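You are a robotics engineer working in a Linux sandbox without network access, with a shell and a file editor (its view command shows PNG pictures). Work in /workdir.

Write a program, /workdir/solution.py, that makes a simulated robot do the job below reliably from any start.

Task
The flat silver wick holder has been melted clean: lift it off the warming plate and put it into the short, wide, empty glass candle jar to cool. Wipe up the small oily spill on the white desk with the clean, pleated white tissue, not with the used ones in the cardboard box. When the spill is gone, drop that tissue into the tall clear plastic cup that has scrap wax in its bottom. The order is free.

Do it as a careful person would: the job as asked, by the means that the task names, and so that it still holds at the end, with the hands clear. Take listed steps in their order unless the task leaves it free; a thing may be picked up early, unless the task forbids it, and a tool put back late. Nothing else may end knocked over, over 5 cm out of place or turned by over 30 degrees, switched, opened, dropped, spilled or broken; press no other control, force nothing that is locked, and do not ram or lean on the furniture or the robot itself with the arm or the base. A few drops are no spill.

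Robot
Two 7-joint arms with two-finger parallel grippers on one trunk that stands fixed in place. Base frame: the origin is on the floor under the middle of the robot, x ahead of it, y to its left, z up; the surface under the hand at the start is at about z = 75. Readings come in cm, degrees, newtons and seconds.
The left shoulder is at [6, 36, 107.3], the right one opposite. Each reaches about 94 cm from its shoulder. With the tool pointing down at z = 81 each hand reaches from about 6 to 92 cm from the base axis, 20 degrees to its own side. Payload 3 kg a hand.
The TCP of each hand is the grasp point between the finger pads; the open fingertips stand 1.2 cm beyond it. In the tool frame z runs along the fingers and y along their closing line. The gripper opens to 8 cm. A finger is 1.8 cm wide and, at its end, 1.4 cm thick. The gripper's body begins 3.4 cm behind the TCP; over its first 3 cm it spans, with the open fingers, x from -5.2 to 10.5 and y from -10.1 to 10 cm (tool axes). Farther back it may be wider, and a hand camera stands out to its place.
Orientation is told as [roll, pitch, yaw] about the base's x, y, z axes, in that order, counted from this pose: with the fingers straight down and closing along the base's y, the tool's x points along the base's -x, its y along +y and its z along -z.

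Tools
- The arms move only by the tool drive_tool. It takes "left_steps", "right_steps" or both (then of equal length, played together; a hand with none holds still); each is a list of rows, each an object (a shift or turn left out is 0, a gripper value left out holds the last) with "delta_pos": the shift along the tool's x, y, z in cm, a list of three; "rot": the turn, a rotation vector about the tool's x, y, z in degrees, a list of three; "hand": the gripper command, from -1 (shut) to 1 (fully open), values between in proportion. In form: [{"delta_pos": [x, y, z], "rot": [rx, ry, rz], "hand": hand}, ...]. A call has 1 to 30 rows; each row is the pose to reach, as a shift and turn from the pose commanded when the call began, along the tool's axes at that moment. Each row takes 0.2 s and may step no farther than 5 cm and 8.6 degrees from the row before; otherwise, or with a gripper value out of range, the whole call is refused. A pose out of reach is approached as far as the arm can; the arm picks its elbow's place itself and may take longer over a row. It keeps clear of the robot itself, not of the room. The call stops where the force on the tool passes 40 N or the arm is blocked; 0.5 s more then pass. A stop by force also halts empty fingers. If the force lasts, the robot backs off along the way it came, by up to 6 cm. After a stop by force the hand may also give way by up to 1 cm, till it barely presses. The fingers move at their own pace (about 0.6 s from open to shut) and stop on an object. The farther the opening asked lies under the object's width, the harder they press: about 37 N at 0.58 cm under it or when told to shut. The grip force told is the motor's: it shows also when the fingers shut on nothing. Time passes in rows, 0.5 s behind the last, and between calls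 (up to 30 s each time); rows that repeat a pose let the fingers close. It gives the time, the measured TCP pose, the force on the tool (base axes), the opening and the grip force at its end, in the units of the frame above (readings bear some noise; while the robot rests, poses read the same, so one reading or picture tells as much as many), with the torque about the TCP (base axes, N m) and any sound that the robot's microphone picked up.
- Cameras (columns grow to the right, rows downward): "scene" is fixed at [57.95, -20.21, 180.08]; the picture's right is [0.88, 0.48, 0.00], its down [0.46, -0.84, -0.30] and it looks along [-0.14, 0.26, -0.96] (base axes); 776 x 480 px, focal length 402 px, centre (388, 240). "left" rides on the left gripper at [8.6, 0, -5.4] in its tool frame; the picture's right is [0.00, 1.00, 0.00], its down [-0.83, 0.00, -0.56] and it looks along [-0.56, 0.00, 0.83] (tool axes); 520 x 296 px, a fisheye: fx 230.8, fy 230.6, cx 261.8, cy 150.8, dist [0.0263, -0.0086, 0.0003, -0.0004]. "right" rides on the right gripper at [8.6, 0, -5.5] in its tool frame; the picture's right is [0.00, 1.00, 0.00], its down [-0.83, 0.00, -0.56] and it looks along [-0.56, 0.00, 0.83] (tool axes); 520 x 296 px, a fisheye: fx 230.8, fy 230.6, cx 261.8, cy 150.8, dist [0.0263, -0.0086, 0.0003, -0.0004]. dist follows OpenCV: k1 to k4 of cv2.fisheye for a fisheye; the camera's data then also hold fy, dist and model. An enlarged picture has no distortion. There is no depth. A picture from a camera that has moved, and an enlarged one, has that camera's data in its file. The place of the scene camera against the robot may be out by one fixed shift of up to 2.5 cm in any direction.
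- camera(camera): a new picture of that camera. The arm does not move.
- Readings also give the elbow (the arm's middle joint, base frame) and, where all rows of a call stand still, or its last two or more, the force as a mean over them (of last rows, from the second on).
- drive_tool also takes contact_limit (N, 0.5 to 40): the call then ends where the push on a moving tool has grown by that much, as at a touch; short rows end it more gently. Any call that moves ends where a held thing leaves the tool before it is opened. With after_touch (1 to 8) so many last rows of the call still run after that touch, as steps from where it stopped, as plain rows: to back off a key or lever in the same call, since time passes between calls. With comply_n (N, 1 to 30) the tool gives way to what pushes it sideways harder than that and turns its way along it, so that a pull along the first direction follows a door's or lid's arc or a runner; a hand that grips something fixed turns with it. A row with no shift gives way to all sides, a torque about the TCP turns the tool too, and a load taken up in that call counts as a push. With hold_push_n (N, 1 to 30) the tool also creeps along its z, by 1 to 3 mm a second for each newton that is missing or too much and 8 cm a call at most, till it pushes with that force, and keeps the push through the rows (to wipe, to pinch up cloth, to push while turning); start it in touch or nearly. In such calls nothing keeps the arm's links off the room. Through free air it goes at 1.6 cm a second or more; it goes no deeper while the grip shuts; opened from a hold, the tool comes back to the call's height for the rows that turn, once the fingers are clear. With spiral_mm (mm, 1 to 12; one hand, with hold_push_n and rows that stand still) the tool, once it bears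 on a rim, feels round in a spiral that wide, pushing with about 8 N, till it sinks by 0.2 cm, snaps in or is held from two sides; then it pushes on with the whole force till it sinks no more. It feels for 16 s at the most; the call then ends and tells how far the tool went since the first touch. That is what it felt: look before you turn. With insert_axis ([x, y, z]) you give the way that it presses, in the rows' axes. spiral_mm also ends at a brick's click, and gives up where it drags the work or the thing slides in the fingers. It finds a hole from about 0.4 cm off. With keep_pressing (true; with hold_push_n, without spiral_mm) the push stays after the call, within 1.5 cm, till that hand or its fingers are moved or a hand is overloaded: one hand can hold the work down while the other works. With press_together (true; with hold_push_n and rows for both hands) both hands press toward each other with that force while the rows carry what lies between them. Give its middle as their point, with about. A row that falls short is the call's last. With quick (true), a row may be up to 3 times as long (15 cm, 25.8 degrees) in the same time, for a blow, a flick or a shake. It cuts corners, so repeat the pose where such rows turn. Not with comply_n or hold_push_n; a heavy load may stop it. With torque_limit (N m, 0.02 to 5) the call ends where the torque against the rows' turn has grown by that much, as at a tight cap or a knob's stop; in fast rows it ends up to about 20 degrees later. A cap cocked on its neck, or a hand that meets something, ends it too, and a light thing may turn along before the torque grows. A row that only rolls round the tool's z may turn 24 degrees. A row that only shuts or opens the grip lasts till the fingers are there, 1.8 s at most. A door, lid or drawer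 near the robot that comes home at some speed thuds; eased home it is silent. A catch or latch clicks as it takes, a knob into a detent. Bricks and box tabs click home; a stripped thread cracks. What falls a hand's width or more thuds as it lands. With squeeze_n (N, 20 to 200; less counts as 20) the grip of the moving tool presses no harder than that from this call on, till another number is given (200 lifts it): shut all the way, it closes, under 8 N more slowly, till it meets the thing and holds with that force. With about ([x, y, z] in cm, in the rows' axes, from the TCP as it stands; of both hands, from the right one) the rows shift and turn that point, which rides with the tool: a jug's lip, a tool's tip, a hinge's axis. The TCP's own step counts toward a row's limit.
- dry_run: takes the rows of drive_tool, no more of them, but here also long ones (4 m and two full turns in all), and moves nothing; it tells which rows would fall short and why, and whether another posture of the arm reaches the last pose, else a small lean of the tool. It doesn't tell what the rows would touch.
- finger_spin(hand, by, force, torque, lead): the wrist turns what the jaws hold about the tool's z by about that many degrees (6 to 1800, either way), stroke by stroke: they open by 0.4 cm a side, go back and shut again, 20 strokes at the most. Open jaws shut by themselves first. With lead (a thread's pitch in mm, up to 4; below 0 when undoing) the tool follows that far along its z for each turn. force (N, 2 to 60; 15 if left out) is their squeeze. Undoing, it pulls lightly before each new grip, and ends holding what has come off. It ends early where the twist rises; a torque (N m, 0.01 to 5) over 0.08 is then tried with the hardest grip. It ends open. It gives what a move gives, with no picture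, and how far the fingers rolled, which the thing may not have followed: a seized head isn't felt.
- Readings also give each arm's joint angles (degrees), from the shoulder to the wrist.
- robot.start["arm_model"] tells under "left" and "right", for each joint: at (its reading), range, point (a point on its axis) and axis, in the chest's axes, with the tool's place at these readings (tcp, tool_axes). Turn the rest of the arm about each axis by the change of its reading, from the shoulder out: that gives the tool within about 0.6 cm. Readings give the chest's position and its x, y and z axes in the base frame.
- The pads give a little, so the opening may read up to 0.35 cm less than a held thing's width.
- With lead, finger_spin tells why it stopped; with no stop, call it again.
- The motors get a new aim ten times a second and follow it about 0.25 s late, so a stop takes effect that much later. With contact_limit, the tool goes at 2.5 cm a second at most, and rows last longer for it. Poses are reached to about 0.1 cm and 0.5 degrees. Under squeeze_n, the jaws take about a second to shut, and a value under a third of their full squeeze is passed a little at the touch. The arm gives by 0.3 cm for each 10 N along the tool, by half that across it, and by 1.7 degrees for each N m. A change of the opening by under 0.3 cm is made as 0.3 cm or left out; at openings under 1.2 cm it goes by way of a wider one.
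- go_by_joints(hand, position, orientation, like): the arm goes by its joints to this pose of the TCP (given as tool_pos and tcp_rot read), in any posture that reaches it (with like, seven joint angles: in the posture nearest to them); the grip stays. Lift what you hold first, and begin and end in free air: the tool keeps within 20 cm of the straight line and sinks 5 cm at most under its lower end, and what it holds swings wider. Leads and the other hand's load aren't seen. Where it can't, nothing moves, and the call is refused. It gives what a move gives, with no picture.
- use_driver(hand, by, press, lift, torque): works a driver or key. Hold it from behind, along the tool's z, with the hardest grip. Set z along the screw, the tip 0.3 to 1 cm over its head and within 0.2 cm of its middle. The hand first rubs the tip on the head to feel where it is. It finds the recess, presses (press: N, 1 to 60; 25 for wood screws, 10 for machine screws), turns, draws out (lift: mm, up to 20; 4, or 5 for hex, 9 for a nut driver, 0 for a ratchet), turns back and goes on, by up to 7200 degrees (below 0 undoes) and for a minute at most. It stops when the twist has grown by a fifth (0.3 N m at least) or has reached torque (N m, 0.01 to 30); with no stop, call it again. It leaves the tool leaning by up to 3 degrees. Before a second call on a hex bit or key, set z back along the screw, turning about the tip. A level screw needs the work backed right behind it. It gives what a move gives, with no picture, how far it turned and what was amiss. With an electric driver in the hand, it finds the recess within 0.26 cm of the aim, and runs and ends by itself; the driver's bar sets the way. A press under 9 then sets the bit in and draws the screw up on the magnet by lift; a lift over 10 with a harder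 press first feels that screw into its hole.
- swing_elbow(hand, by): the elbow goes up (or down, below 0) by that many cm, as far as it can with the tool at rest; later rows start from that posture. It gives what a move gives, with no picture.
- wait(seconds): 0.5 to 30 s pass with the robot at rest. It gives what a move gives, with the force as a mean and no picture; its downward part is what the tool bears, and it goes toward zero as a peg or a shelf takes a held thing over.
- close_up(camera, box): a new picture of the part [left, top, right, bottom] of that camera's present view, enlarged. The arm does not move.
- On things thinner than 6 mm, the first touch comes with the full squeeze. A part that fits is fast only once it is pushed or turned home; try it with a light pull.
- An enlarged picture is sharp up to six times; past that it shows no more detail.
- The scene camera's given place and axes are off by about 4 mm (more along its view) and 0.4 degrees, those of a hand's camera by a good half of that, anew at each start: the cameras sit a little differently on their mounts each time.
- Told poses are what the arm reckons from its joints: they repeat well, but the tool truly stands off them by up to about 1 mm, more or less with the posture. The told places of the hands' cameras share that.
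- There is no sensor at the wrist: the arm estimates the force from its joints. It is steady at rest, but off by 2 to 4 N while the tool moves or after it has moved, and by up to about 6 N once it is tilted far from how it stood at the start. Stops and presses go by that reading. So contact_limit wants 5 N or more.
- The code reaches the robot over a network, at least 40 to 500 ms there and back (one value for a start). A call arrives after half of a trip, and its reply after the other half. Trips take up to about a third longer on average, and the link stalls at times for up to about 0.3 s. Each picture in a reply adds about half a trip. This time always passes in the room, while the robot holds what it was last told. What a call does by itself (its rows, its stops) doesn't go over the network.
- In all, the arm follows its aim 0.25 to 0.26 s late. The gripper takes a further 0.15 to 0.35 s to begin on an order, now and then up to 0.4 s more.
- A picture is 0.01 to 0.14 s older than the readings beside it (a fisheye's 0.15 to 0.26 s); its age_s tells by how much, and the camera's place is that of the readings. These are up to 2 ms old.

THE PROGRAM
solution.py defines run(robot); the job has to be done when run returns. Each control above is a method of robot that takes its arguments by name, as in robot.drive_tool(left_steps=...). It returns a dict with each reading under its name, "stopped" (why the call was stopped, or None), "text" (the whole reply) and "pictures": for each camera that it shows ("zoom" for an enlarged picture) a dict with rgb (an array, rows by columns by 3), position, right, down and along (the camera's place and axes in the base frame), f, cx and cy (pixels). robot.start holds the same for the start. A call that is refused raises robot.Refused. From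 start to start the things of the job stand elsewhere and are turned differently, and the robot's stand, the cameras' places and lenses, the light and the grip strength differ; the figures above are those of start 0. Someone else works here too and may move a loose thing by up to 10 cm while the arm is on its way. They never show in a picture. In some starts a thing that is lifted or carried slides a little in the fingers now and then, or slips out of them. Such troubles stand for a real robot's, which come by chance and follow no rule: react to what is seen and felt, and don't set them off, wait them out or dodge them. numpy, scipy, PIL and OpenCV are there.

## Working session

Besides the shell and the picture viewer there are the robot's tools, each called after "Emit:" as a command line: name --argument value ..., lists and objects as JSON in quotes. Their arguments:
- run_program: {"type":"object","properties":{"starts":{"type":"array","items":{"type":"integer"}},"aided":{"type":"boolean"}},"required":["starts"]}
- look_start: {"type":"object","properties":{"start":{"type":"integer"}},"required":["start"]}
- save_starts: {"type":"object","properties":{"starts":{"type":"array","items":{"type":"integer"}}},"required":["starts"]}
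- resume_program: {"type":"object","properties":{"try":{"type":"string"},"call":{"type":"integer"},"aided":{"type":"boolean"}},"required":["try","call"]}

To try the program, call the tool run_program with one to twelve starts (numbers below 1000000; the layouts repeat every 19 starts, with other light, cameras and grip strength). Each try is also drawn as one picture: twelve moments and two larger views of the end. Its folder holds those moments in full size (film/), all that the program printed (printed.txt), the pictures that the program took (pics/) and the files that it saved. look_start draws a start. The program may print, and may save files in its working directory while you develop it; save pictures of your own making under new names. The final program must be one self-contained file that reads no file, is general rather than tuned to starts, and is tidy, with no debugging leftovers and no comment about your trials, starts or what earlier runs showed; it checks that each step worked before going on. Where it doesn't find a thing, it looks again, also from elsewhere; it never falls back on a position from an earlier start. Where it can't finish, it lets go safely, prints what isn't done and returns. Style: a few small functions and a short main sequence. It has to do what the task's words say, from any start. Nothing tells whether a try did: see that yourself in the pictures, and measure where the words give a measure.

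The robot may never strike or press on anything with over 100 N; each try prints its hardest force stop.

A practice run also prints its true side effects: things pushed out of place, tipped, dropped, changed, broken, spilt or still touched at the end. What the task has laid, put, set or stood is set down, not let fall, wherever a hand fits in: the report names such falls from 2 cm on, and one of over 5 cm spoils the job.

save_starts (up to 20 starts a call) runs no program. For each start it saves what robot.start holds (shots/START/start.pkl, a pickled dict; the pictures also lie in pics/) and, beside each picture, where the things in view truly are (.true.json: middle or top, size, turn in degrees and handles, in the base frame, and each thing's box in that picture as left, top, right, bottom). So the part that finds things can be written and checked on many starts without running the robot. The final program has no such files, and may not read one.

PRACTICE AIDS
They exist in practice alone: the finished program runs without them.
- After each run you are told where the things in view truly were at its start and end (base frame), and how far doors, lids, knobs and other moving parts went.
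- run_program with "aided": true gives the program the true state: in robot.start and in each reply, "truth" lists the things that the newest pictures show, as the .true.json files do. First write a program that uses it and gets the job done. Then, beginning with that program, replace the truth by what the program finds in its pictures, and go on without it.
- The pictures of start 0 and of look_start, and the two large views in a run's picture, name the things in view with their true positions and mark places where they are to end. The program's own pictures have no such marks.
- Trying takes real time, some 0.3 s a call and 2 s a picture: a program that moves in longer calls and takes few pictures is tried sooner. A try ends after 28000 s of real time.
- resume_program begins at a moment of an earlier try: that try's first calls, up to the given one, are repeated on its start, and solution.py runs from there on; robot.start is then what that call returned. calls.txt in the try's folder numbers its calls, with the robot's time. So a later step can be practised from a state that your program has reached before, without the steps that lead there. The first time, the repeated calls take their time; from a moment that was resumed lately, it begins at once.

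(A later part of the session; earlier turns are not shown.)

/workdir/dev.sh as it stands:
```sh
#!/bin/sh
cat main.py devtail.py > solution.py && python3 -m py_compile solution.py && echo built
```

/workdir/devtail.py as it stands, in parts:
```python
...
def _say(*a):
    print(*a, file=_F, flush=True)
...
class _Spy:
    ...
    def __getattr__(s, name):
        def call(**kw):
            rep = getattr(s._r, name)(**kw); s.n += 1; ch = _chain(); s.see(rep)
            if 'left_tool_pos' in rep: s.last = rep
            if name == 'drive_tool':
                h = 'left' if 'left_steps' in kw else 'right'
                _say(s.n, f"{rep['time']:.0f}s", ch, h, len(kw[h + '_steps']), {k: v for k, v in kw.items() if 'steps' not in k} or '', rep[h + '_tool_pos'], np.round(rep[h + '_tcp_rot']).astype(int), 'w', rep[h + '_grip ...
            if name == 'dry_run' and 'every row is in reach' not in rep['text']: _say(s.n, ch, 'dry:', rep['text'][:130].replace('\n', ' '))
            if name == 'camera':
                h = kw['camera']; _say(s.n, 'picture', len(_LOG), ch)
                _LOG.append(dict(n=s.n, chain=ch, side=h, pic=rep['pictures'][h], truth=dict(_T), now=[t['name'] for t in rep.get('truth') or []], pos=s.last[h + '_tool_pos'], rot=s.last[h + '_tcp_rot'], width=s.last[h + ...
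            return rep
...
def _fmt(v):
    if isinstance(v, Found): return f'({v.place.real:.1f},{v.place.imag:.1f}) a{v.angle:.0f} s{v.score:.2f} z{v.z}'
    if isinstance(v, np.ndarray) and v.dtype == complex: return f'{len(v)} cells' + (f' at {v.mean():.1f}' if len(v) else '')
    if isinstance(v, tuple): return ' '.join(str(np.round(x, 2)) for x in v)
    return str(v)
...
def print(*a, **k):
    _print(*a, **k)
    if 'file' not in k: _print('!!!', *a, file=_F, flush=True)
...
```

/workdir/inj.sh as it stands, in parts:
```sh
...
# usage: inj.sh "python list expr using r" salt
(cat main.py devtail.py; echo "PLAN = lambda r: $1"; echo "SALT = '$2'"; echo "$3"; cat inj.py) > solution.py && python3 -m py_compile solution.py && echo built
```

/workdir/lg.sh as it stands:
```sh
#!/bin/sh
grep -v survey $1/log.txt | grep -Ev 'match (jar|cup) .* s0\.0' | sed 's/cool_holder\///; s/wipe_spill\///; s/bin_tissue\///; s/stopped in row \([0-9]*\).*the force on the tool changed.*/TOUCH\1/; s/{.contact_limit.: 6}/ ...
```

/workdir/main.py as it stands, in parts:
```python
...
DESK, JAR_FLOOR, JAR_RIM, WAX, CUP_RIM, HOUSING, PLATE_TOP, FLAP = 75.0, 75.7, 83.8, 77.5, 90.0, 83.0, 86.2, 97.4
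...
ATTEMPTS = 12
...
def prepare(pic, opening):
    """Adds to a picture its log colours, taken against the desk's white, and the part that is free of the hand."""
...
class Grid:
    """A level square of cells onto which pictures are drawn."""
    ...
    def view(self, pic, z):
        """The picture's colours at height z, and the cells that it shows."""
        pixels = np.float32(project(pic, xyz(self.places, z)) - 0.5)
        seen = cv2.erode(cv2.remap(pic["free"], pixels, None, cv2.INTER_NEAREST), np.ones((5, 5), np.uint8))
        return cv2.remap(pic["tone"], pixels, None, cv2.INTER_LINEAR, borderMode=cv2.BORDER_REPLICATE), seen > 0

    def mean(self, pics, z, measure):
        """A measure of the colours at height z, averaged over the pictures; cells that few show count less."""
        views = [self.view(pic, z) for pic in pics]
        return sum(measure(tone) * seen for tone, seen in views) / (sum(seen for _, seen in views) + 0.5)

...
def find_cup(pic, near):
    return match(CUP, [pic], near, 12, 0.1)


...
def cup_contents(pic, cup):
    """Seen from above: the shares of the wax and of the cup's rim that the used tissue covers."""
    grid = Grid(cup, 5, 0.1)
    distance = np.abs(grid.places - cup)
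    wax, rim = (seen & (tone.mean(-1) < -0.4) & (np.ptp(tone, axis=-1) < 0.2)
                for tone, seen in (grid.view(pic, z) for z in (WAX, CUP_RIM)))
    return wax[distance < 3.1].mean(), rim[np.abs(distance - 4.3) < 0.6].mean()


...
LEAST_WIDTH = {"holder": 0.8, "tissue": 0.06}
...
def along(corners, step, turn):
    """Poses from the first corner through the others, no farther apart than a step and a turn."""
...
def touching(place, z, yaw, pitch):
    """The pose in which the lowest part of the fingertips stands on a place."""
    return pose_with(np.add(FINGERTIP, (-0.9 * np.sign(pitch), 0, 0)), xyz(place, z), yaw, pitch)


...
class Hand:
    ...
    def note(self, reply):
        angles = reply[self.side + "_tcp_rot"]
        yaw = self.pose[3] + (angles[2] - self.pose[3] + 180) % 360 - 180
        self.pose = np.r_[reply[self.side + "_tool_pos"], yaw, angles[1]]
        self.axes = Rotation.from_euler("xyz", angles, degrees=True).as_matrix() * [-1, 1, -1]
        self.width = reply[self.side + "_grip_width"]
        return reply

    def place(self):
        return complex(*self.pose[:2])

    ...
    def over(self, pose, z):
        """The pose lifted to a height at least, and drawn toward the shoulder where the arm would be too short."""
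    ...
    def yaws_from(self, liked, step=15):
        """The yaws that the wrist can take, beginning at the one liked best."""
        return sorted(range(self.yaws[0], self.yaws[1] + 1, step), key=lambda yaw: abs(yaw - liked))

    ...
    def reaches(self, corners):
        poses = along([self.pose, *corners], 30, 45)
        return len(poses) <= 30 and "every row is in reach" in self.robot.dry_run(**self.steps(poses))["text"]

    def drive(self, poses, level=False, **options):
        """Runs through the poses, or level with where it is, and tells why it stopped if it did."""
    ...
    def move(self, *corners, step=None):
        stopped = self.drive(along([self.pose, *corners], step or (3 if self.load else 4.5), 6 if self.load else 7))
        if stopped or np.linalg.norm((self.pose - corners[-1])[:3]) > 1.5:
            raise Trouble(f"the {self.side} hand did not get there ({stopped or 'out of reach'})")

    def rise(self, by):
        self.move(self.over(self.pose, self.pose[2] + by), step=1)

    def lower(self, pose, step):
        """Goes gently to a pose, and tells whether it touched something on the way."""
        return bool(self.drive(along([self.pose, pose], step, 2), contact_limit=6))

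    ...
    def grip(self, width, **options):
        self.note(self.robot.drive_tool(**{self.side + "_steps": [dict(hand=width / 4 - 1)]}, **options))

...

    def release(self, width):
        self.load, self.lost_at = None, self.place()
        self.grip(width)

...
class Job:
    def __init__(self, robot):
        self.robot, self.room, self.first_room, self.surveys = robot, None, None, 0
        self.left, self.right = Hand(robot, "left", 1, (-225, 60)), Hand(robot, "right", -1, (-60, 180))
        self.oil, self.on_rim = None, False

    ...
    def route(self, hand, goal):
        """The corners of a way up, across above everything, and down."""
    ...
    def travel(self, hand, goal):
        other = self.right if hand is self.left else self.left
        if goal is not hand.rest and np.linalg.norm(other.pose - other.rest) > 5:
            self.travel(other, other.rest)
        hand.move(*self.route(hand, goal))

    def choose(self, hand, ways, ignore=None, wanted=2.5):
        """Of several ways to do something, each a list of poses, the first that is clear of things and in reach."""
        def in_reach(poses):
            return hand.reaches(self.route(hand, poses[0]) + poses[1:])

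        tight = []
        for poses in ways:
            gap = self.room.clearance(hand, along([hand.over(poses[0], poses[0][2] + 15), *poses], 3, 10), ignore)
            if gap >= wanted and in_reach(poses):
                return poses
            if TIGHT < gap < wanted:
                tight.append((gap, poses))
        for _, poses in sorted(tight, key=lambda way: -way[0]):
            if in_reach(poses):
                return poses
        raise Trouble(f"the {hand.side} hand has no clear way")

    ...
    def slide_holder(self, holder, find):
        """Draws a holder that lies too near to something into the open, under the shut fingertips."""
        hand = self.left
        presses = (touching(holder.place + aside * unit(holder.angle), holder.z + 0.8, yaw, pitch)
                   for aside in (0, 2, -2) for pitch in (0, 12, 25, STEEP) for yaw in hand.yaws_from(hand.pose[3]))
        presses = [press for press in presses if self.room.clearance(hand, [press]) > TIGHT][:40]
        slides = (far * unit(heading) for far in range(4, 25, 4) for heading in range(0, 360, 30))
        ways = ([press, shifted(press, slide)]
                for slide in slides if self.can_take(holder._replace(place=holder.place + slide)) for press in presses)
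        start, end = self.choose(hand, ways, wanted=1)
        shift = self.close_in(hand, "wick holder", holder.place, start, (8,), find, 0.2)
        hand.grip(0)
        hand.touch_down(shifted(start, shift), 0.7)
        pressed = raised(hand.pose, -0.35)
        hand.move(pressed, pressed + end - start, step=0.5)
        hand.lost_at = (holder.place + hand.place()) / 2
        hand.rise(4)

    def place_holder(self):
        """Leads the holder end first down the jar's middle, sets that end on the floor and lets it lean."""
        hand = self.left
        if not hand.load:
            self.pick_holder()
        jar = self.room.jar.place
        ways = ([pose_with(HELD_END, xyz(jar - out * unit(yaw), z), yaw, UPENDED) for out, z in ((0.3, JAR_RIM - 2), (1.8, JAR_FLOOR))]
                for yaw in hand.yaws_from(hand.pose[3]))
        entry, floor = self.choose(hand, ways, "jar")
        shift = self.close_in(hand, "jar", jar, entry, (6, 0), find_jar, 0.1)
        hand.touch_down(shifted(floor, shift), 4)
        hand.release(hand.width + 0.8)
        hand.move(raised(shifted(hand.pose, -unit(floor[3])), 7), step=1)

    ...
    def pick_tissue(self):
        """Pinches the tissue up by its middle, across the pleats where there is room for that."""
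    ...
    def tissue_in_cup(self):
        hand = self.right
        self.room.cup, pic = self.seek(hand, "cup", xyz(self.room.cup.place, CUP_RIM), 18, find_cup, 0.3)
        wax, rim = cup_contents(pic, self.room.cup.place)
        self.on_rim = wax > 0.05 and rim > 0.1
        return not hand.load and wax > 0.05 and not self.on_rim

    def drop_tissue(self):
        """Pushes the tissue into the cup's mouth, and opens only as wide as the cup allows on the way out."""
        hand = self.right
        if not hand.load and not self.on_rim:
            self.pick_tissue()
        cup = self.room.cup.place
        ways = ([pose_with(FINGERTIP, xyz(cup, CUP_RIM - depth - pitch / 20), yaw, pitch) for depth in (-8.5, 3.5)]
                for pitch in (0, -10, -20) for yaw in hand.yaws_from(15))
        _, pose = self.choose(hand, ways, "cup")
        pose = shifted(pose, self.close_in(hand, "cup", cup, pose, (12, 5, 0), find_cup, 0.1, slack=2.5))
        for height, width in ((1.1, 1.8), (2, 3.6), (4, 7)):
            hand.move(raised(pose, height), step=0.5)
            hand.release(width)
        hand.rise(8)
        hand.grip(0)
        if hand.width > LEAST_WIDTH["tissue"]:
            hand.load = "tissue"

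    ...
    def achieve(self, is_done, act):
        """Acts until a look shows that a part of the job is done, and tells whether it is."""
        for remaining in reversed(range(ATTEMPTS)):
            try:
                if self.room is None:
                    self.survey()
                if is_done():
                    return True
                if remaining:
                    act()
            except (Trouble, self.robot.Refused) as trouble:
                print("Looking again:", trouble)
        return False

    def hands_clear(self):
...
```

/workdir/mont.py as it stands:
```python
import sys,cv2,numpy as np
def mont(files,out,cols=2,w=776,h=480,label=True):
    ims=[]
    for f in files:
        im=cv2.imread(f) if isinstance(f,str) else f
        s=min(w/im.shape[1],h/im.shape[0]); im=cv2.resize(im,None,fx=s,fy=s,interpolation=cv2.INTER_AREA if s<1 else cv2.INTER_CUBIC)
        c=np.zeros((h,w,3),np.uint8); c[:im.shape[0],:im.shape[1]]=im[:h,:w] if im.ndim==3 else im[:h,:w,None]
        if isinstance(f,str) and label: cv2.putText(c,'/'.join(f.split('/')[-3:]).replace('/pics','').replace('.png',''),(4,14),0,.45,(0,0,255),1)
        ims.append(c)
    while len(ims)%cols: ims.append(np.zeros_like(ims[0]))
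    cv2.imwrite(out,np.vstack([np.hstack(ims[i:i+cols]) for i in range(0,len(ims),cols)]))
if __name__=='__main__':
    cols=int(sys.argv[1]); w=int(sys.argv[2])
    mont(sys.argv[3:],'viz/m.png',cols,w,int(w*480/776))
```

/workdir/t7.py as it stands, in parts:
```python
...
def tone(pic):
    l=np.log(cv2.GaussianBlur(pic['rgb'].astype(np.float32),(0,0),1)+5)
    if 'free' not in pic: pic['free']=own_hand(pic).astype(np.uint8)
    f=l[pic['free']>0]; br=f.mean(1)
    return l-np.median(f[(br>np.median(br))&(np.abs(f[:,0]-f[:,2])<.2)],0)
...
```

```bash
cd /workdir && W=220 ./lg.sh runs/025_start4 | grep -v 'dry:' | sed -n '/drop_tissue/,$p' | cut -c1-220 | tail -70
```

```text
398 353s achieve/drop_tissue/close_in/travel right 8 [55.23, -25.01, 99.98] [ 0 3 26] w 0.0 24.8 F [2 0 1] FORCED DROP 
!!! Looking again: the tissue is not in the fingers
401 355s achieve/tissue_in_cup/seek/look/travel right 2 [60.64, -22.83, 100.89] [ 0 12 30] w 0.0 24.2 F [ 1 -1 0] 
403 picture 43 achieve/tissue_in_cup/seek/look
 match jar (36.6,28.2) a0 s0.11 err 0.7
 match cup (54.1,-26.6) a0 s0.38 err 0.4
 match cup (54.1,-26.6) a0 s0.41 err 0.4
 cup_contents 0.04 0.13 
404 358s achieve/drop_tissue/pick_tissue right 1 [60.64, -22.81, 100.9] [ 0 12 30] w 6.04 0.1 F [ 1 0 -1] 
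406 359s achieve/drop_tissue/pick_tissue/seek/look/travel right 1 [61.57, -21.26, 99.93] [ 0 12 30] w 6.04 0.1 F [1 1 1] 
408 picture 44 achieve/drop_tissue/pick_tissue/seek/look
 match jar (36.6,28.2) a0 s0.10 err 0.7
 match cup (54.4,-26.4) a0 s0.28 err 0.3
 find_tissue tissue (55.7,-19.3) a-36 s0.18 z75.0 err 4.4
!!! Looking again: the right hand has no clear way
410 361s achieve/tissue_in_cup/seek/look/travel right 1 [60.41, -23.01, 100.96] [ 0 12 30] w 6.04 0.0 F [ 1 0 -1] 
412 picture 45 achieve/tissue_in_cup/seek/look
 match jar (36.4,28.0) a0 s0.10 err 0.8
 match cup (54.1,-26.6) a0 s0.42 err 0.4
 match cup (54.1,-26.6) a0 s0.38 err 0.4
 cup_contents 0.03 0.12 
413 364s achieve/drop_tissue/pick_tissue right 1 [60.41, -23.03, 100.96] [ 0 12 30] w 6.04 0.1 F [1 0 0] 
415 365s achieve/drop_tissue/pick_tissue/seek/look/travel right 2 [62.16, -15.64, 99.93] [ 0 12 30] w 6.04 0.1 F [3 0 0] 
417 picture 46 achieve/drop_tissue/pick_tissue/seek/look
 match jar (36.4,28.0) a0 s0.12 err 0.8
 match cup (54.4,-25.0) a0 s0.21 err 1.3
 find_tissue tissue (65.7,-27.5) a-46 s0.02 z75.0 err 12.7
419 368s achieve/drop_tissue/pick_tissue/seek/look/travel right 9 [55.76, -17.45, 106.72] [ 0 2 90] w 6.04 0.1 F [3 1 1] 
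421 picture 47 achieve/drop_tissue/pick_tissue/seek/look
 match cup (54.4,-26.6) a0 s0.20 err 0.4
 find_tissue tissue (55.7,-19.5) a-29 s0.15 z75.0 err 4.2
423 374s achieve/drop_tissue/pick_tissue/seek/look/travel right 20 [57.27, -20.21, 106.71] [ 0 2 -30] w 6.04 0.1 F [2 1 0] 
425 picture 48 achieve/drop_tissue/pick_tissue/seek/look
 match cup (53.8,-26.4) a0 s0.29 err 0.4
 find_tissue tissue (53.5,-9.0) a64 s0.01 z75.0 err 14.2
!!! Looking again: the tissue is not to be seen
 match plate (64.0,21.0) a99 s0.59 err 0.9
 match box (87.6,3.0) a3 s0.72 err 0.5
 match jar (37.0,28.0) a0 s0.60 err 0.2
 match cup (54.2,-27.0) a0 s0.39 err 0.7
 find_tissue tissue (73.2,3.2) a0 s0.20 z75.0 err 32.8
 find_spill (87.8,28.7) a0 s0.02 z75.0 
 find_holder holder (43.0,27.9) a105 s0.43 z75.0 err 0.2
 find_tissue tissue (72.5,3.5) a-1 s0.23 z75.0 err 32.6
451 413s achieve/tissue_in_cup/seek/look/travel/travel left 13 [45.0, 48.0, 114.92] [0 0 0] w 4.98 0.1 F [ 0 -1 1] 
452 415s achieve/tissue_in_cup/seek/look/travel right 6 [60.59, -23.37, 100.98] [ 0 12 30] w 6.04 0.0 F [ 1 1 -1] 
454 picture 57 achieve/tissue_in_cup/seek/look
 match jar (36.4,28.2) a0 s0.10 err 0.8
 match cup (54.2,-26.6) a0 s0.41 err 0.3
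 match cup (54.1,-26.7) a0 s0.40 err 0.4
 cup_contents 0.02 0.13 
455 417s achieve/drop_tissue/pick_tissue right 1 [60.63, -23.37, 100.95] [ 0 12 30] w 6.04 0.2 F [ 1 0 -1] 
462 421s achieve/drop_tissue/pick_tissue/seek/look/travel right 17 [68.83, 9.74, 99.68] [ 1 12 120] w 6.04 0.0 F [ 2 -1 1] 
464 picture 58 achieve/drop_tissue/pick_tissue/seek/look
 find_tissue tissue (71.5,4.2) a-4 s0.21 z75.0 err 32.6
!!! Looking again: the right hand has no clear way
466 426s achieve/tissue_in_cup/seek/look/travel right 8 [50.56, -20.37, 100.78] [ 0 12 120] w 6.04 0.0 F [1 0 0] 
468 picture 59 achieve/tissue_in_cup/seek/look
 match cup (54.4,-26.1) a0 s0.40 err 0.3
 match cup (54.4,-26.2) a0 s0.38 err 0.4
 cup_contents 0.05 0.08 
469 428s achieve/withdraw/travel left 1 [44.97, 48.05, 115.01] [0 0 0] w 4.98 0.1 F [1 0 0] 
470 432s achieve/withdraw/travel right 20 [45.01, -48.09, 114.96] [0 0 0] w 6.04 0.1 F [ 1 1 -1] 
!!! Not done: the wick holder is not in the jar
```

```bash
cd /workdir && cat show.py; python3 show.py runs/025_start4 '43,45,47,57,58,59'; grep -h cup_contents runs/0[12]*/log.txt | awk '{print $2,$3}' | sort -n | tr '\n' ';'
```

```text
import sys,pickle,cv2,numpy as np
from mont import mont
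L=pickle.load(open(sys.argv[1]+'/log.pkl','rb')); ims=[]
for k in eval('np.r_['+sys.argv[2]+']'):
    e=L[k]; im=e['pic']['rgb'][...,::-1].copy(); cv2.putText(im,f"{k} {e['chain'][-40:]}",(4,14),0,.5,(0,0,255),1); ims.append(im)
mont(ims,'viz/m.png',3,520,296)
0.0 0.0;0.0 0.0;0.0 0.0;0.0 0.0;0.0 0.0;0.0 0.0;0.0 0.0;0.0 0.0;0.0 0.0;0.0 0.0;0.0 0.0;0.0 0.0;0.0 0.0;0.0 0.0;0.0 0.0;0.0 0.0;0.0 0.0;0.0 0.0;0.0 0.0;0.0 0.0;0.0 0.0;0.0 0.0;0.0 0.0;0.0 0.0;0.0 0.0;0.0 0.0;0.0 0.0;0.0 0.0;0.0 0.0;0.0 0.0;0.0 0.0;0.0 0.0;0.0 0.0;0.0 0.0;0.0 0.0;0.0 0.01;0.0 0.01;0.0 0.01;0.0 0.01;0.0 0.01;0.0 0.01;0.0 0.01;0.0 0.01;0.0 0.02;0.0 0.02;0.0 0.03;0.0 0.03;0.0 0.03;0.0 0.04;0.0 0.05;0.0 0.06;0.0 0.06;0.0 0.07;0.0 0.07;0.0 0.07;0.0 0.08;0.02 0.13;0.03 0.12;0.04 0.13;0.05 0.08;0.21 0.0;0.21 0.0;0.21 0.0;0.22 0.0;0.41 0.0;0.44 0.0;0.45 0.0;0.5 0.05;0.54 0.01;0.59 0.0;0.59 0.0;0.6 0.0;0.63 0.0;0.63 0.0;0.68 0.0;0.68 0.0;0.69 0.0;0.7 0.0;0.7 0.04;0.71 0.0;0.72 0.0;0.72 0.0;0.78 0.0;0.79 0.0;0.81 0.0;0.81 0.02;0.83 0.0;0.89 0.0;0.9 0.01;0.9 0.01;0.93 0.02;0.99 0.0;0.99 0.0;
```

View /workdir/viz/m.png

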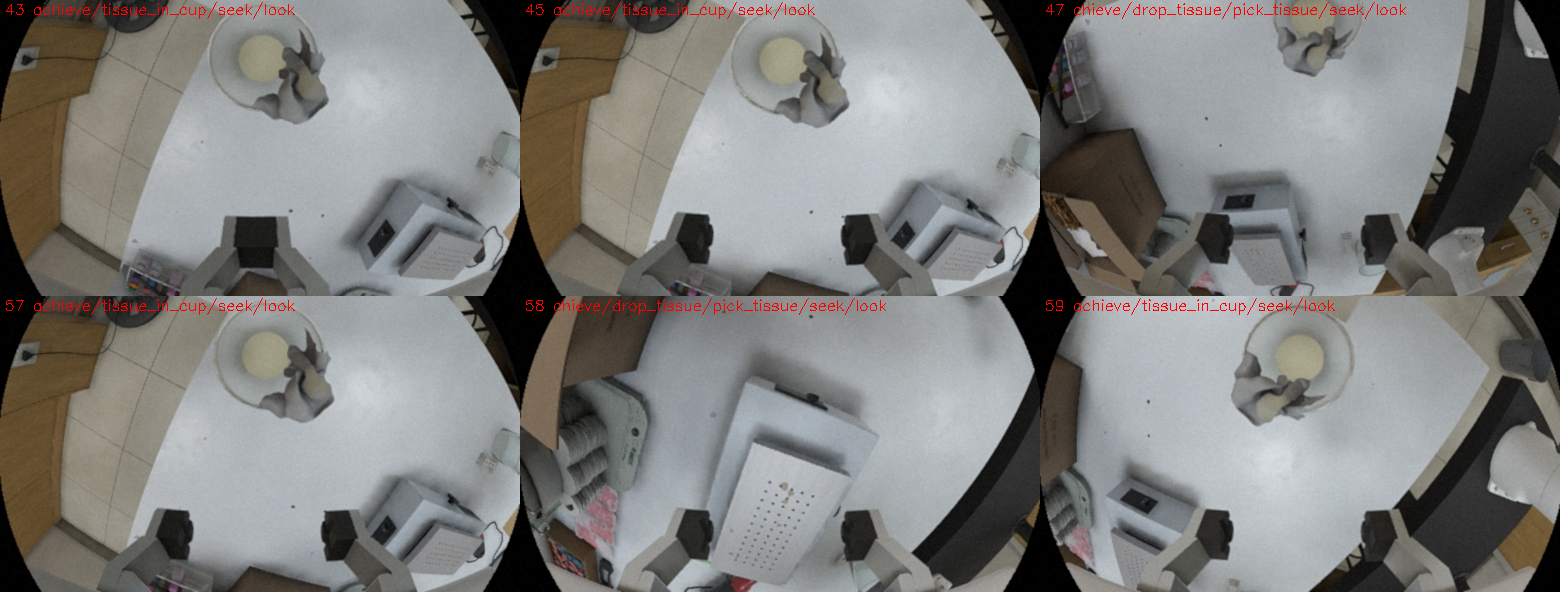

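```bash
cd /workdir && cat > t31.py <<'E'
import glob,pickle,os,numpy as np
from main import *
if not os.path.exists('cuppics.pkl'):
    out=[]
    for d in sorted(glob.glob('runs/0[12]*_start*')):
        try: L=pickle.load(open(d+'/log.pkl','rb'))
        except Exception: continue
        if not L or not isinstance(L[0],dict): continue
        for k,e in enumerate(L):
            if 'tissue_in_cup' in e['chain'] and 'survey' not in e['chain'] and 'plastic cup' in e['truth']:
                out.append((d[5:],k,e))
    pickle.dump(out,open('cuppics.pkl','wb'))
rows=[]
for d,k,e in pickle.load(open('cuppics.pkl','rb')):
    pic=prepare(e['pic'],e['width']); cup=complex(*e['truth']['plastic cup']['centre'][:2]); t=e['truth']['tissue']['centre']
    cup=find_cup(pic,cup).place
    held=0.06<e['width']<1
    dist=abs(complex(*t[:2])-cup)
    state='held' if held else 'desk' if dist>5 or t[2]<77 else 'rim' if t[2]>88 else 'in'
    grid=Grid(cup,7,0.1); distance=np.abs(grid.places-cup)
    r=[]
    for th,pt in ((-.4,.2),(-.3,.2),(-.25,.15),(-.3,.15)):
        wax,rim=(seen&(tone.mean(-1)<th)&(np.ptp(tone,axis=-1)<pt) for tone,seen in (grid.view(pic,z) for z in (WAX,CUP_RIM)))
        r+=[wax[distance<3.1].mean(),rim[np.abs(distance-4.3)<.6].mean()]
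    rows.append((state,d,k,r))
for s in ('held','desk','rim','in'):
    R=np.array([r for st,_,_,r in rows if st==s]); print(s,len(R)); print(' min',R.min(0).round(2)); print(' p90',np.percentile(R,90,axis=0).round(2)); print(' max',R.max(0).round(2))
for st,d,k,r in rows:
    if st=='rim' or st!='held' and r[1]>.03: print(st,d,k,np.round(r,2))
E
python3 t31.py
```

```text
held 35
 min [0.   0.   0.   0.   0.   0.03 0.   0.  ]
 p90 [0.   0.01 0.02 0.11 0.04 0.14 0.02 0.07]
 max [0.   0.03 0.03 0.24 0.06 0.15 0.02 0.09]
desk 21
 min [0.   0.   0.   0.   0.01 0.01 0.   0.  ]
 p90 [0.   0.07 0.02 0.11 0.03 0.14 0.01 0.11]
 max [0.   0.08 0.02 0.15 0.04 0.14 0.02 0.11]
rim 4
 min [0.01 0.08 0.04 0.22 0.01 0.28 0.01 0.19]
 p90 [0.05 0.13 0.07 0.28 0.05 0.31 0.04 0.23]
 max [0.05 0.13 0.07 0.28 0.05 0.31 0.04 0.23]
in 33
 min [0.31 0.   0.35 0.   0.25 0.01 0.25 0.  ]
 p90 [0.9  0.02 0.96 0.17 0.88 0.13 0.84 0.08]
 max [0.99 0.05 1.   0.21 0.95 0.18 0.94 0.12]
desk 017_start3 28 [0.   0.04 0.   0.07 0.01 0.09 0.   0.07]
desk 017_start3 40 [0.   0.04 0.   0.07 0.01 0.1  0.   0.07]
desk 017_start3 52 [0.   0.05 0.   0.08 0.02 0.11 0.   0.08]
desk 017_start3 64 [0.   0.05 0.   0.08 0.02 0.1  0.   0.08]
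in 021_start1026 26 [0.7  0.03 0.79 0.17 0.6  0.17 0.6  0.1 ]
desk 022_start3 28 [0.   0.08 0.   0.11 0.01 0.14 0.   0.11]
desk 022_start3 30 [0.   0.07 0.   0.11 0.01 0.14 0.   0.11]
desk 022_start3 32 [0.   0.07 0.   0.11 0.01 0.14 0.   0.11]
desk 022_start3 34 [0.   0.07 0.   0.11 0.01 0.14 0.   0.11]
desk 022_start3 36 [0.   0.06 0.   0.09 0.02 0.12 0.   0.09]
desk 022_start41 29 [0.   0.06 0.   0.09 0.02 0.12 0.   0.09]
desk 023_start3 31 [0.   0.03 0.   0.06 0.01 0.09 0.   0.06]
rim 025_start4 43 [0.04 0.12 0.06 0.27 0.04 0.28 0.02 0.22]
rim 025_start4 45 [0.03 0.12 0.05 0.27 0.02 0.28 0.01 0.22]
rim 025_start4 57 [0.01 0.13 0.04 0.28 0.01 0.3  0.01 0.23]
rim 025_start4 59 [0.05 0.08 0.07 0.22 0.05 0.31 0.04 0.19]
in 025_start8 27 [0.5  0.05 0.54 0.21 0.51 0.18 0.5  0.12]
```

```bash
cd /workdir && cp main.py main_v3.py && python3 - <<'E'
s=open('main.py').read()
def rep(a,b):
    global s
    assert s.count(a)==1,(s.count(a),a)
    s=s.replace(a,b)
rep('''    """Seen from above: the shares of the wax and of the cup's rim that the used tissue covers."""
    grid = Grid(cup, 5, 0.1)
    distance = np.abs(grid.places - cup)
    wax, rim = (seen & (tone.mean(-1) < -0.4) & (np.ptp(tone, axis=-1) < 0.2)
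                for tone, seen in (grid.view(pic, z) for z in (WAX, CUP_RIM)))
    return wax[distance < 3.1].mean(), rim[np.abs(distance - 4.3) < 0.6].mean()
''','''    """Seen from above: the share of the wax that the used tissue covers, and where it lies on the rim if it does."""
    grid = Grid(cup, 5, 0.1)
    distance = np.abs(grid.places - cup)
    low, high = (seen & (tone.mean(-1) < -0.25) & (np.ptp(tone, axis=-1) < 0.15)
                 for tone, seen in (grid.view(pic, z) for z in (WAX, CUP_RIM)))
    rim = np.abs(distance - 4.3) < 0.6
    return low[distance < 3.1].mean(), grid.places[high].mean() if high[rim].mean() > 0.23 else None
''')
rep('''        wax, rim = cup_contents(pic, self.room.cup.place)
        self.on_rim = wax > 0.05 and rim > 0.1
        return not hand.load and wax > 0.05 and not self.on_rim
''','''        covered, self.on_rim = cup_contents(pic, self.room.cup.place)
        return not hand.load and covered > 0.12 and self.on_rim is None

    def pinch_off_rim(self):
        """Takes the tissue by what stands above the cup's rim, if anything does."""
        hand = self.right
        ways = ([touching(self.on_rim, CUP_RIM + 0.4 - pitch / 20, yaw, pitch)]
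                for pitch in (0, -10, -20) for yaw in hand.yaws_from(hand.pose[3]))
        pose, = self.choose(hand, ways, "cup")
        hand.grip(6)
        self.travel(hand, hand.over(pose, pose[2] + 6))
        hand.lower(pose, 0.5)
        hand.grip(0)
        hand.rise(8)
''')
rep('''        if not hand.load and not self.on_rim:
            self.pick_tissue()
        cup =''','''        if not hand.load:
            (self.pick_tissue if self.on_rim is None else self.pinch_off_rim)()
        cup =''')
rep("self.oil, self.on_rim = None, False","self.oil = self.on_rim = None")
rep('''        hand.move(pressed, pressed + end - start, step=0.5)
''','''        hand.drive(along([hand.pose, pressed, pressed + end - start], 0.5, 5), contact_limit=20)
''')
rep('''    def lower(self, pose, step):''','''    def unwind(self):
        """Where the arm's posture bars the way to rest, lifts the hand as far as it goes and moves there by the joints."""
        top = self.over(self.pose, 110)
        if self.reaches([top, self.rest]):
            return
        self.drive(along([self.pose, top], 3, 5))
        if self.pose[2] > FLAP:
            reply = self.robot.go_by_joints(hand=self.side, position=self.rest[:3].tolist(), orientation=[0, 0, 0],
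                                            like=self.robot.start[self.side + "_joint angles"])
            self.pose = self.rest
            self.note(reply)

    def lower(self, pose, step):''')
rep('''            return hand.reaches(self.route(hand, poses[0]) + poses[1:])
''','''            return hand.reaches([*self.route(hand, poses[0]), *poses[1:], hand.over(poses[-1], 105)])
''')
rep('''        """Of several ways to do something, each a list of poses, the first that is clear of things and in reach."""''',
'''        """Of several ways to do something, each a list of poses, the first that is clear and in reach, in and out."""''')
rep('''        for remaining in reversed(range(ATTEMPTS)):
            try:
                if self.room is None:''','''        troubled = False
        for remaining in reversed(range(ATTEMPTS)):
            try:
                if troubled:
                    troubled = False
                    self.left.unwind()
                    self.right.unwind()
                if self.room is None:''')
rep('''                print("Looking again:", trouble)
''','''                print("Looking again:", trouble)
                troubled = True
''')
open('main.py','w').write(s)
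d=open('devtail.py').read()
d=d.replace("""'F', np.round(rep[h + '_wrist_force']).astype(int),""","""'F', np.round(rep[h + '_wrist_force']).astype(int), 'q', *np.int32(rep[h + '_joint angles'][3:]),""")
d=d.replace("""            if name == 'camera':""","""            if name == 'go_by_joints': _say(s.n, ch, '!!! GO BY JOINTS', kw['hand'])
            if name == 'camera':""")
d=d.replace("""' '.join(str(np.round(x, 2)) for x in v)""","""' '.join(str(x if x is None else np.round(x, 2)) for x in v)""")
open('devtail.py','w').write(d)
E
grep -n 'FORCED' runs/025_start4/log.txt | cut -c1-100; grep -n -c . runs/025_start4/calls.txt; grep -E ' 35[2-6]\.' runs/025_start4/calls.txt
```

```text
52:48 74s achieve/place_holder/close_in/travel left 17  [56.31, 23.15, 99.05] [  0  21 -92] w 0.0 23
297:398 353s achieve/drop_tissue/close_in/travel right 8  [55.23, -25.01, 99.98] [ 0  3 26] w 0.0 24
474
402 352.8 s drive_tool
403 354.4 s wait
404 354.4 s dry_run
405 355.4 s drive_tool
406 356.5 s wait
407 356.6 s camera
```

```bash
cd /workdir && cat > e_rim.py <<'E'

def _run(robot):
    job = Job(robot)
    job.right.lost_at = job.right.place()
    print(job.achieve(job.tissue_in_cup, job.drop_tissue), job.achieve(job.hands_clear, job.withdraw))
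E
cat main.py devtail.py e_rim.py > solution.py
```

```text
(no output)
```

Emit:
resume_program --try "025_start4" --call 403 --aided true

```text
start 4: the program ran to its end; ended at 426 s after 59 calls; force stops 0; side effects: none; picture: runs/027_start4/film.png
truly, at the start (base frame, cm): waxy wick holder middle [62.7, 23.6, 86.6], turned -94.0 degrees; empty candle jar middle [37.1, 27.8, 79.4], turned 10.0 degrees; tissue middle [58.9, -12.7, 75.5], its own corners [[51.7, -11.7, 75.0], [57.5, -19.8, 75.2], [66.1, -13.8, 75.4], [60.1, -5.5, 75.0]], 85% lying open; plastic cup middle [54.1, -26.3, 82.5], turned -22.0 degrees; warming plate dial middle [55.2, 17.5, 79.5], turned to 0.0 degrees (shut 0.0, open 210.0); warming plate middle [64.1, 20.1, 80.6], turned -82.0 degrees; warming plate switch middle [66.8, 5.5, 80.6], turned to -0.0 degrees (shut 0.0, open 24.0); front box flap middle [87.1, 3.1, 97.4], turned to 181.1 degrees (shut 0.0, open 200.0)
truly, at the end (base frame, cm): waxy wick holder middle [42.8, 27.9, 75.4], turned -75.0 degrees; empty candle jar middle [37.1, 27.8, 79.4], turned 10.0 degrees; tissue middle [54.5, -25.5, 78.4], its own corners [[53.3, -25.0, 77.4], [55.2, -27.6, 77.9], [52.9, -27.3, 80.3], [56.7, -24.9, 78.9]], 12% lying open; plastic cup middle [54.1, -26.3, 82.5], turned -22.0 degrees; heat gun switch middle [60.8, 54.0, 80.3], turned to -0.0 degrees (shut 0.0, open 24.0); heat gun cord middle [64.9, 75.1, 94.7]; heat gun middle [60.0, 50.2, 77.4], turned -103.0 degrees
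truly, parts that move: warming plate dial turns from 0 (shut) to 210 (open) degrees: 0 at the start, 0 to 0 on the way, -0 at the end; warming plate switch turns from 0 (shut) to 24 (open) degrees: -0 at the start, -0 to -0 on the way, -0 at the end; front box flap turns from 0 (shut) to 200 (open) degrees: 181.1 at the start, 181.1 to 181.1 on the way, 181.1 at the end; heat gun switch turns from 0 (shut) to 24 (open) degrees: -0 at the start, -0 to -0 on the way, -0 at the end; left box flap turns from 0 (shut) to 200 (open) degrees: 158.1 at the start, 158.1 to 158.1 on the way, 158.1 at the end; tare key slides from 0 (shut) to 2 (open) mm: -0 at the start, -0 to -0 on the way, -0 at the end; right box flap turns from 0 (shut) to 200 (open) degrees: 136.1 at the start, 136.1 to 136.1 on the way, 136.1 at the end
True True
```

```bash
cd /workdir && W=200 ./lg.sh runs/027_start4 | grep -v 'dry:' | cut -c1-200 | tail -42 | grep -v 'match' ; cat > e_unw.py <<'E'

def _run(robot):
    job = Job(robot)
    job.left.taken_at = job.left.pose
    job.robot.start = dict(job.robot.start, **{'left_joint angles': [13.6, 3.0, 6.4, 104.1, -0.4, 72.8, 20.1]})
    print(job.achieve(job.holder_in_jar, job.place_holder), job.achieve(job.hands_clear, job.withdraw))
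E
cat main.py devtail.py e_unw.py > solution.py
```

```text
 cup_contents 0.1 (54.76-25.07j) 
31 389s achieve/drop_tissue/pinch_off_rim right 1 [62.02, -25.31, 100.94] [ 0 12 0] w 6.04 0.1 F [2 0 1] q 107 1 70 10 
32 390s achieve/drop_tissue/pinch_off_rim/travel right 2 [54.75, -25.01, 97.6] [0 0 0] w 6.04 0.0 F [2 0 2] q 134 0 45 13 
33 394s achieve/drop_tissue/pinch_off_rim right 13 CL [54.82, -25.01, 91.64] [0 0 0] w 6.04 0.1 F [1 1 1] q 136 0 37 12 
 moved tissue [53.8, -23.2, 89.0] -> [53.8, -23.8, 88.7]
34 395s achieve/drop_tissue/pinch_off_rim right 1 [54.81, -25.12, 91.57] [0 0 0] w 0.17 31.2 F [1 0 0] q 136 0 37 12 
 moved tissue [53.8, -23.8, 88.7] -> [55.1, -25.1, 94.7]
35 397s achieve/drop_tissue/pinch_off_rim right 8 [54.76, -25.04, 99.56] [0 0 0] w 0.17 31.2 F [ 2 1 -1] q 133 0 49 12 
 moved tissue [55.2, -25.0, 94.7] -> [54.5, -26.4, 94.8]
37 399s achieve/drop_tissue/close_in/travel right 3 [54.08, -26.43, 99.72] [ 0 0 15] w 0.13 31.2 F [1 0 1] q 135 0 48 -4 
39 picture 9 achieve/drop_tissue/close_in
 moved tissue [54.5, -26.4, 94.8] -> [54.5, -26.8, 87.8]
40 403s achieve/drop_tissue/close_in right 15 CL [54.05, -26.94, 92.74] [ 0 0 15] w 0.13 31.1 F [2 2 0] q 139 0 37 -4 
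42 picture 10 achieve/drop_tissue/close_in
 moved tissue [54.5, -26.8, 87.9] -> [54.4, -26.7, 82.8]
43 408s achieve/drop_tissue/close_in right 11 CL [53.99, -26.87, 87.67] [ 0 0 15] w 0.13 30.9 F [1 0 1] q 139 -1 31 -2 
45 picture 11 achieve/drop_tissue/close_in
 moved tissue [54.4, -26.7, 82.8] -> [54.5, -26.7, 83.8]
46 410s achieve/drop_tissue right 3 [54.1, -26.75, 88.77] [ 0 0 15] w 0.13 31.4 F [2 0 0] q 139 -1 32 -3 
 moved tissue [54.5, -26.7, 83.8] -> [54.5, -25.5, 78.4]
47 411s achieve/drop_tissue right 1 [54.11, -26.75, 88.76] [ 0 0 15] w 1.85 0.0 F [2 0 0] q 139 -1 32 -3 
48 412s achieve/drop_tissue right 2 [54.07, -26.88, 89.7] [ 0 0 15] w 1.85 0.0 F [ 2 -1 0] q 139 -1 34 -3 
49 413s achieve/drop_tissue right 1 [54.07, -26.88, 89.7] [ 0 0 15] w 3.63 0.0 F [ 2 -1 0] q 139 -1 34 -3 
50 415s achieve/drop_tissue right 5 [54.05, -26.87, 91.71] [ 0 0 15] w 3.63 0.1 F [ 1 1 -1] q 139 0 36 -3 
51 416s achieve/drop_tissue right 1 [54.04, -26.87, 91.72] [ 0 0 15] w 7.03 0.1 F [ 1 1 -1] q 139 0 36 -3 
52 419s achieve/drop_tissue right 8 [53.95, -26.9, 99.7] [ 0 0 15] w 7.03 0.1 F [1 1 0] q 135 0 48 -4 
53 420s achieve/drop_tissue right 1 [53.95, -26.89, 99.7] [ 0 0 15] w 0.0 23.9 F [1 1 0] q 135 0 48 -4 
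55 421s achieve/tissue_in_cup/seek/look/travel right 3 [61.43, -26.43, 100.91] [ 0 12 0] w 0.0 24.5 F [2 0 0] q 109 1 69 9 
57 picture 12 achieve/tissue_in_cup/seek/look
 cup_contents 0.52 None 
58 423s achieve/withdraw/travel left 1 [44.99, 48.02, 114.95] [0 0 0] w 4.98 0.0 F [ 0 1 -1] q 134 -1 73 -16 
59 426s achieve/withdraw/travel right 8 [45.0, -48.0, 114.99] [0 0 0] w 0.0 24.0 F [2 1 1] q 134 -4 72 -13 
!!! True True
```

Emit:
resume_program --try "025_start5" --call 128 --aided true

```text
start 5: the program ran to its end; ended at 282 s after 36 calls; force stops 0; side effects: none; picture: runs/028_start5/film.png
truly, at the start (base frame, cm): waxy wick holder middle [62.7, 17.0, 86.6], turned -113.0 degrees; empty candle jar middle [34.2, 19.8, 79.4], turned 24.0 degrees; tissue middle [58.9, -12.7, 75.5], its own corners [[51.7, -11.7, 75.0], [57.5, -19.8, 75.2], [66.1, -13.8, 75.4], [60.1, -5.5, 75.0]], 85% lying open; plastic cup middle [80.8, -22.1, 82.5], turned 146.0 degrees; warming plate middle [64.1, 20.1, 80.6], turned -82.0 degrees; warming plate dial middle [55.2, 17.5, 79.5], turned to 0.0 degrees (shut 0.0, open 210.0); front box flap middle [87.1, 3.1, 97.4], turned to 181.1 degrees (shut 0.0, open 200.0); used tissue middle [92.8, 2.9, 95.9], its own corners [[90.9, 3.3, 98.5], [91.5, 1.3, 97.9], [96.2, -0.5, 94.3], [92.9, 7.4, 95.4]], 90% lying open; left box flap middle [99.4, 19.0, 98.8], turned to 158.1 degrees (shut 0.0, open 200.0)
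truly, at the end (base frame, cm): waxy wick holder middle [34.2, 19.9, 79.6], turned -52.0 degrees; empty candle jar middle [34.0, 20.1, 79.4], turned 24.0 degrees; tissue middle [58.9, -12.7, 75.5], its own corners [[51.7, -11.7, 75.0], [57.5, -19.8, 75.2], [66.1, -13.8, 75.4], [60.1, -5.5, 75.0]], 85% lying open; plastic cup middle [80.8, -22.1, 82.5], turned 146.0 degrees; heat gun cord middle [64.9, 75.1, 94.7]; heat gun middle [60.0, 50.2, 77.4], turned -103.0 degrees
truly, parts that move: warming plate dial turns from 0 (shut) to 210 (open) degrees: 0 at the start, 0 to 0 on the way, 0 at the end; front box flap turns from 0 (shut) to 200 (open) degrees: 181.1 at the start, 181.1 to 181.1 on the way, 181.1 at the end; left box flap turns from 0 (shut) to 200 (open) degrees: 158.1 at the start, 158.1 to 158.1 on the way, 158.1 at the end; warming plate switch turns from 0 (shut) to 24 (open) degrees: -0 at the start, -0 to -0 on the way, -0 at the end; heat gun switch turns from 0 (shut) to 24 (open) degrees: -0 at the start, -0 to -0 on the way, -0 at the end; right box flap turns from 0 (shut) to 200 (open) degrees: 136.1 at the start, 136.1 to 136.1 on the way, 136.1 at the end
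Looking again: the left hand did not get there (out of reach)
True True
```

```bash
cd /workdir && python3 - <<'E'
s=open('main.py').read()
def rep(a,b):
    global s
    assert s.count(a)==1,(s.count(a),a)
    s=s.replace(a,b)
rep('''    def release(self, width):''','''    def feel_for(self, name):
        """Shuts the fingers, and notes a thing as held if it is between them."""
        self.grip(0)
        self.load = name if self.width > LEAST_WIDTH[name] else None

    def release(self, width):''')
rep('''        hand.rise(8)
        hand.grip(0)
        if hand.width > LEAST_WIDTH["tissue"]:
            hand.load = "tissue"
''','''        hand.rise(8)
        hand.feel_for("tissue")
''')
rep('''        hand.lower(pose, 0.5)
        hand.grip(0)
''','''        hand.lower(pose, 0.5)
        hand.feel_for("tissue")
''')
open('main.py','w').write(s)
E
./dev.sh; awk 'length>120{print FILENAME": "FNR": "length}' main.py; python3 -m pyflakes main.py 2>&1 | head; python3 -c "print([ (k, k%19) for k in range(2014,2033)])"
```

```text
built
main.py: 162: 125
main.py: 475: 123
main.py: 581: 125
main.py: 682: 135
python3.13: No module named pyflakes
[(2014, 0), (2015, 1), (2016, 2), (2017, 3), (2018, 4), (2019, 5), (2020, 6), (2021, 7), (2022, 8), (2023, 9), (2024, 10), (2025, 11), (2026, 12), (2027, 13), (2028, 14), (2029, 15), (2030, 16), (2031, 17), (2032, 18)]
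```

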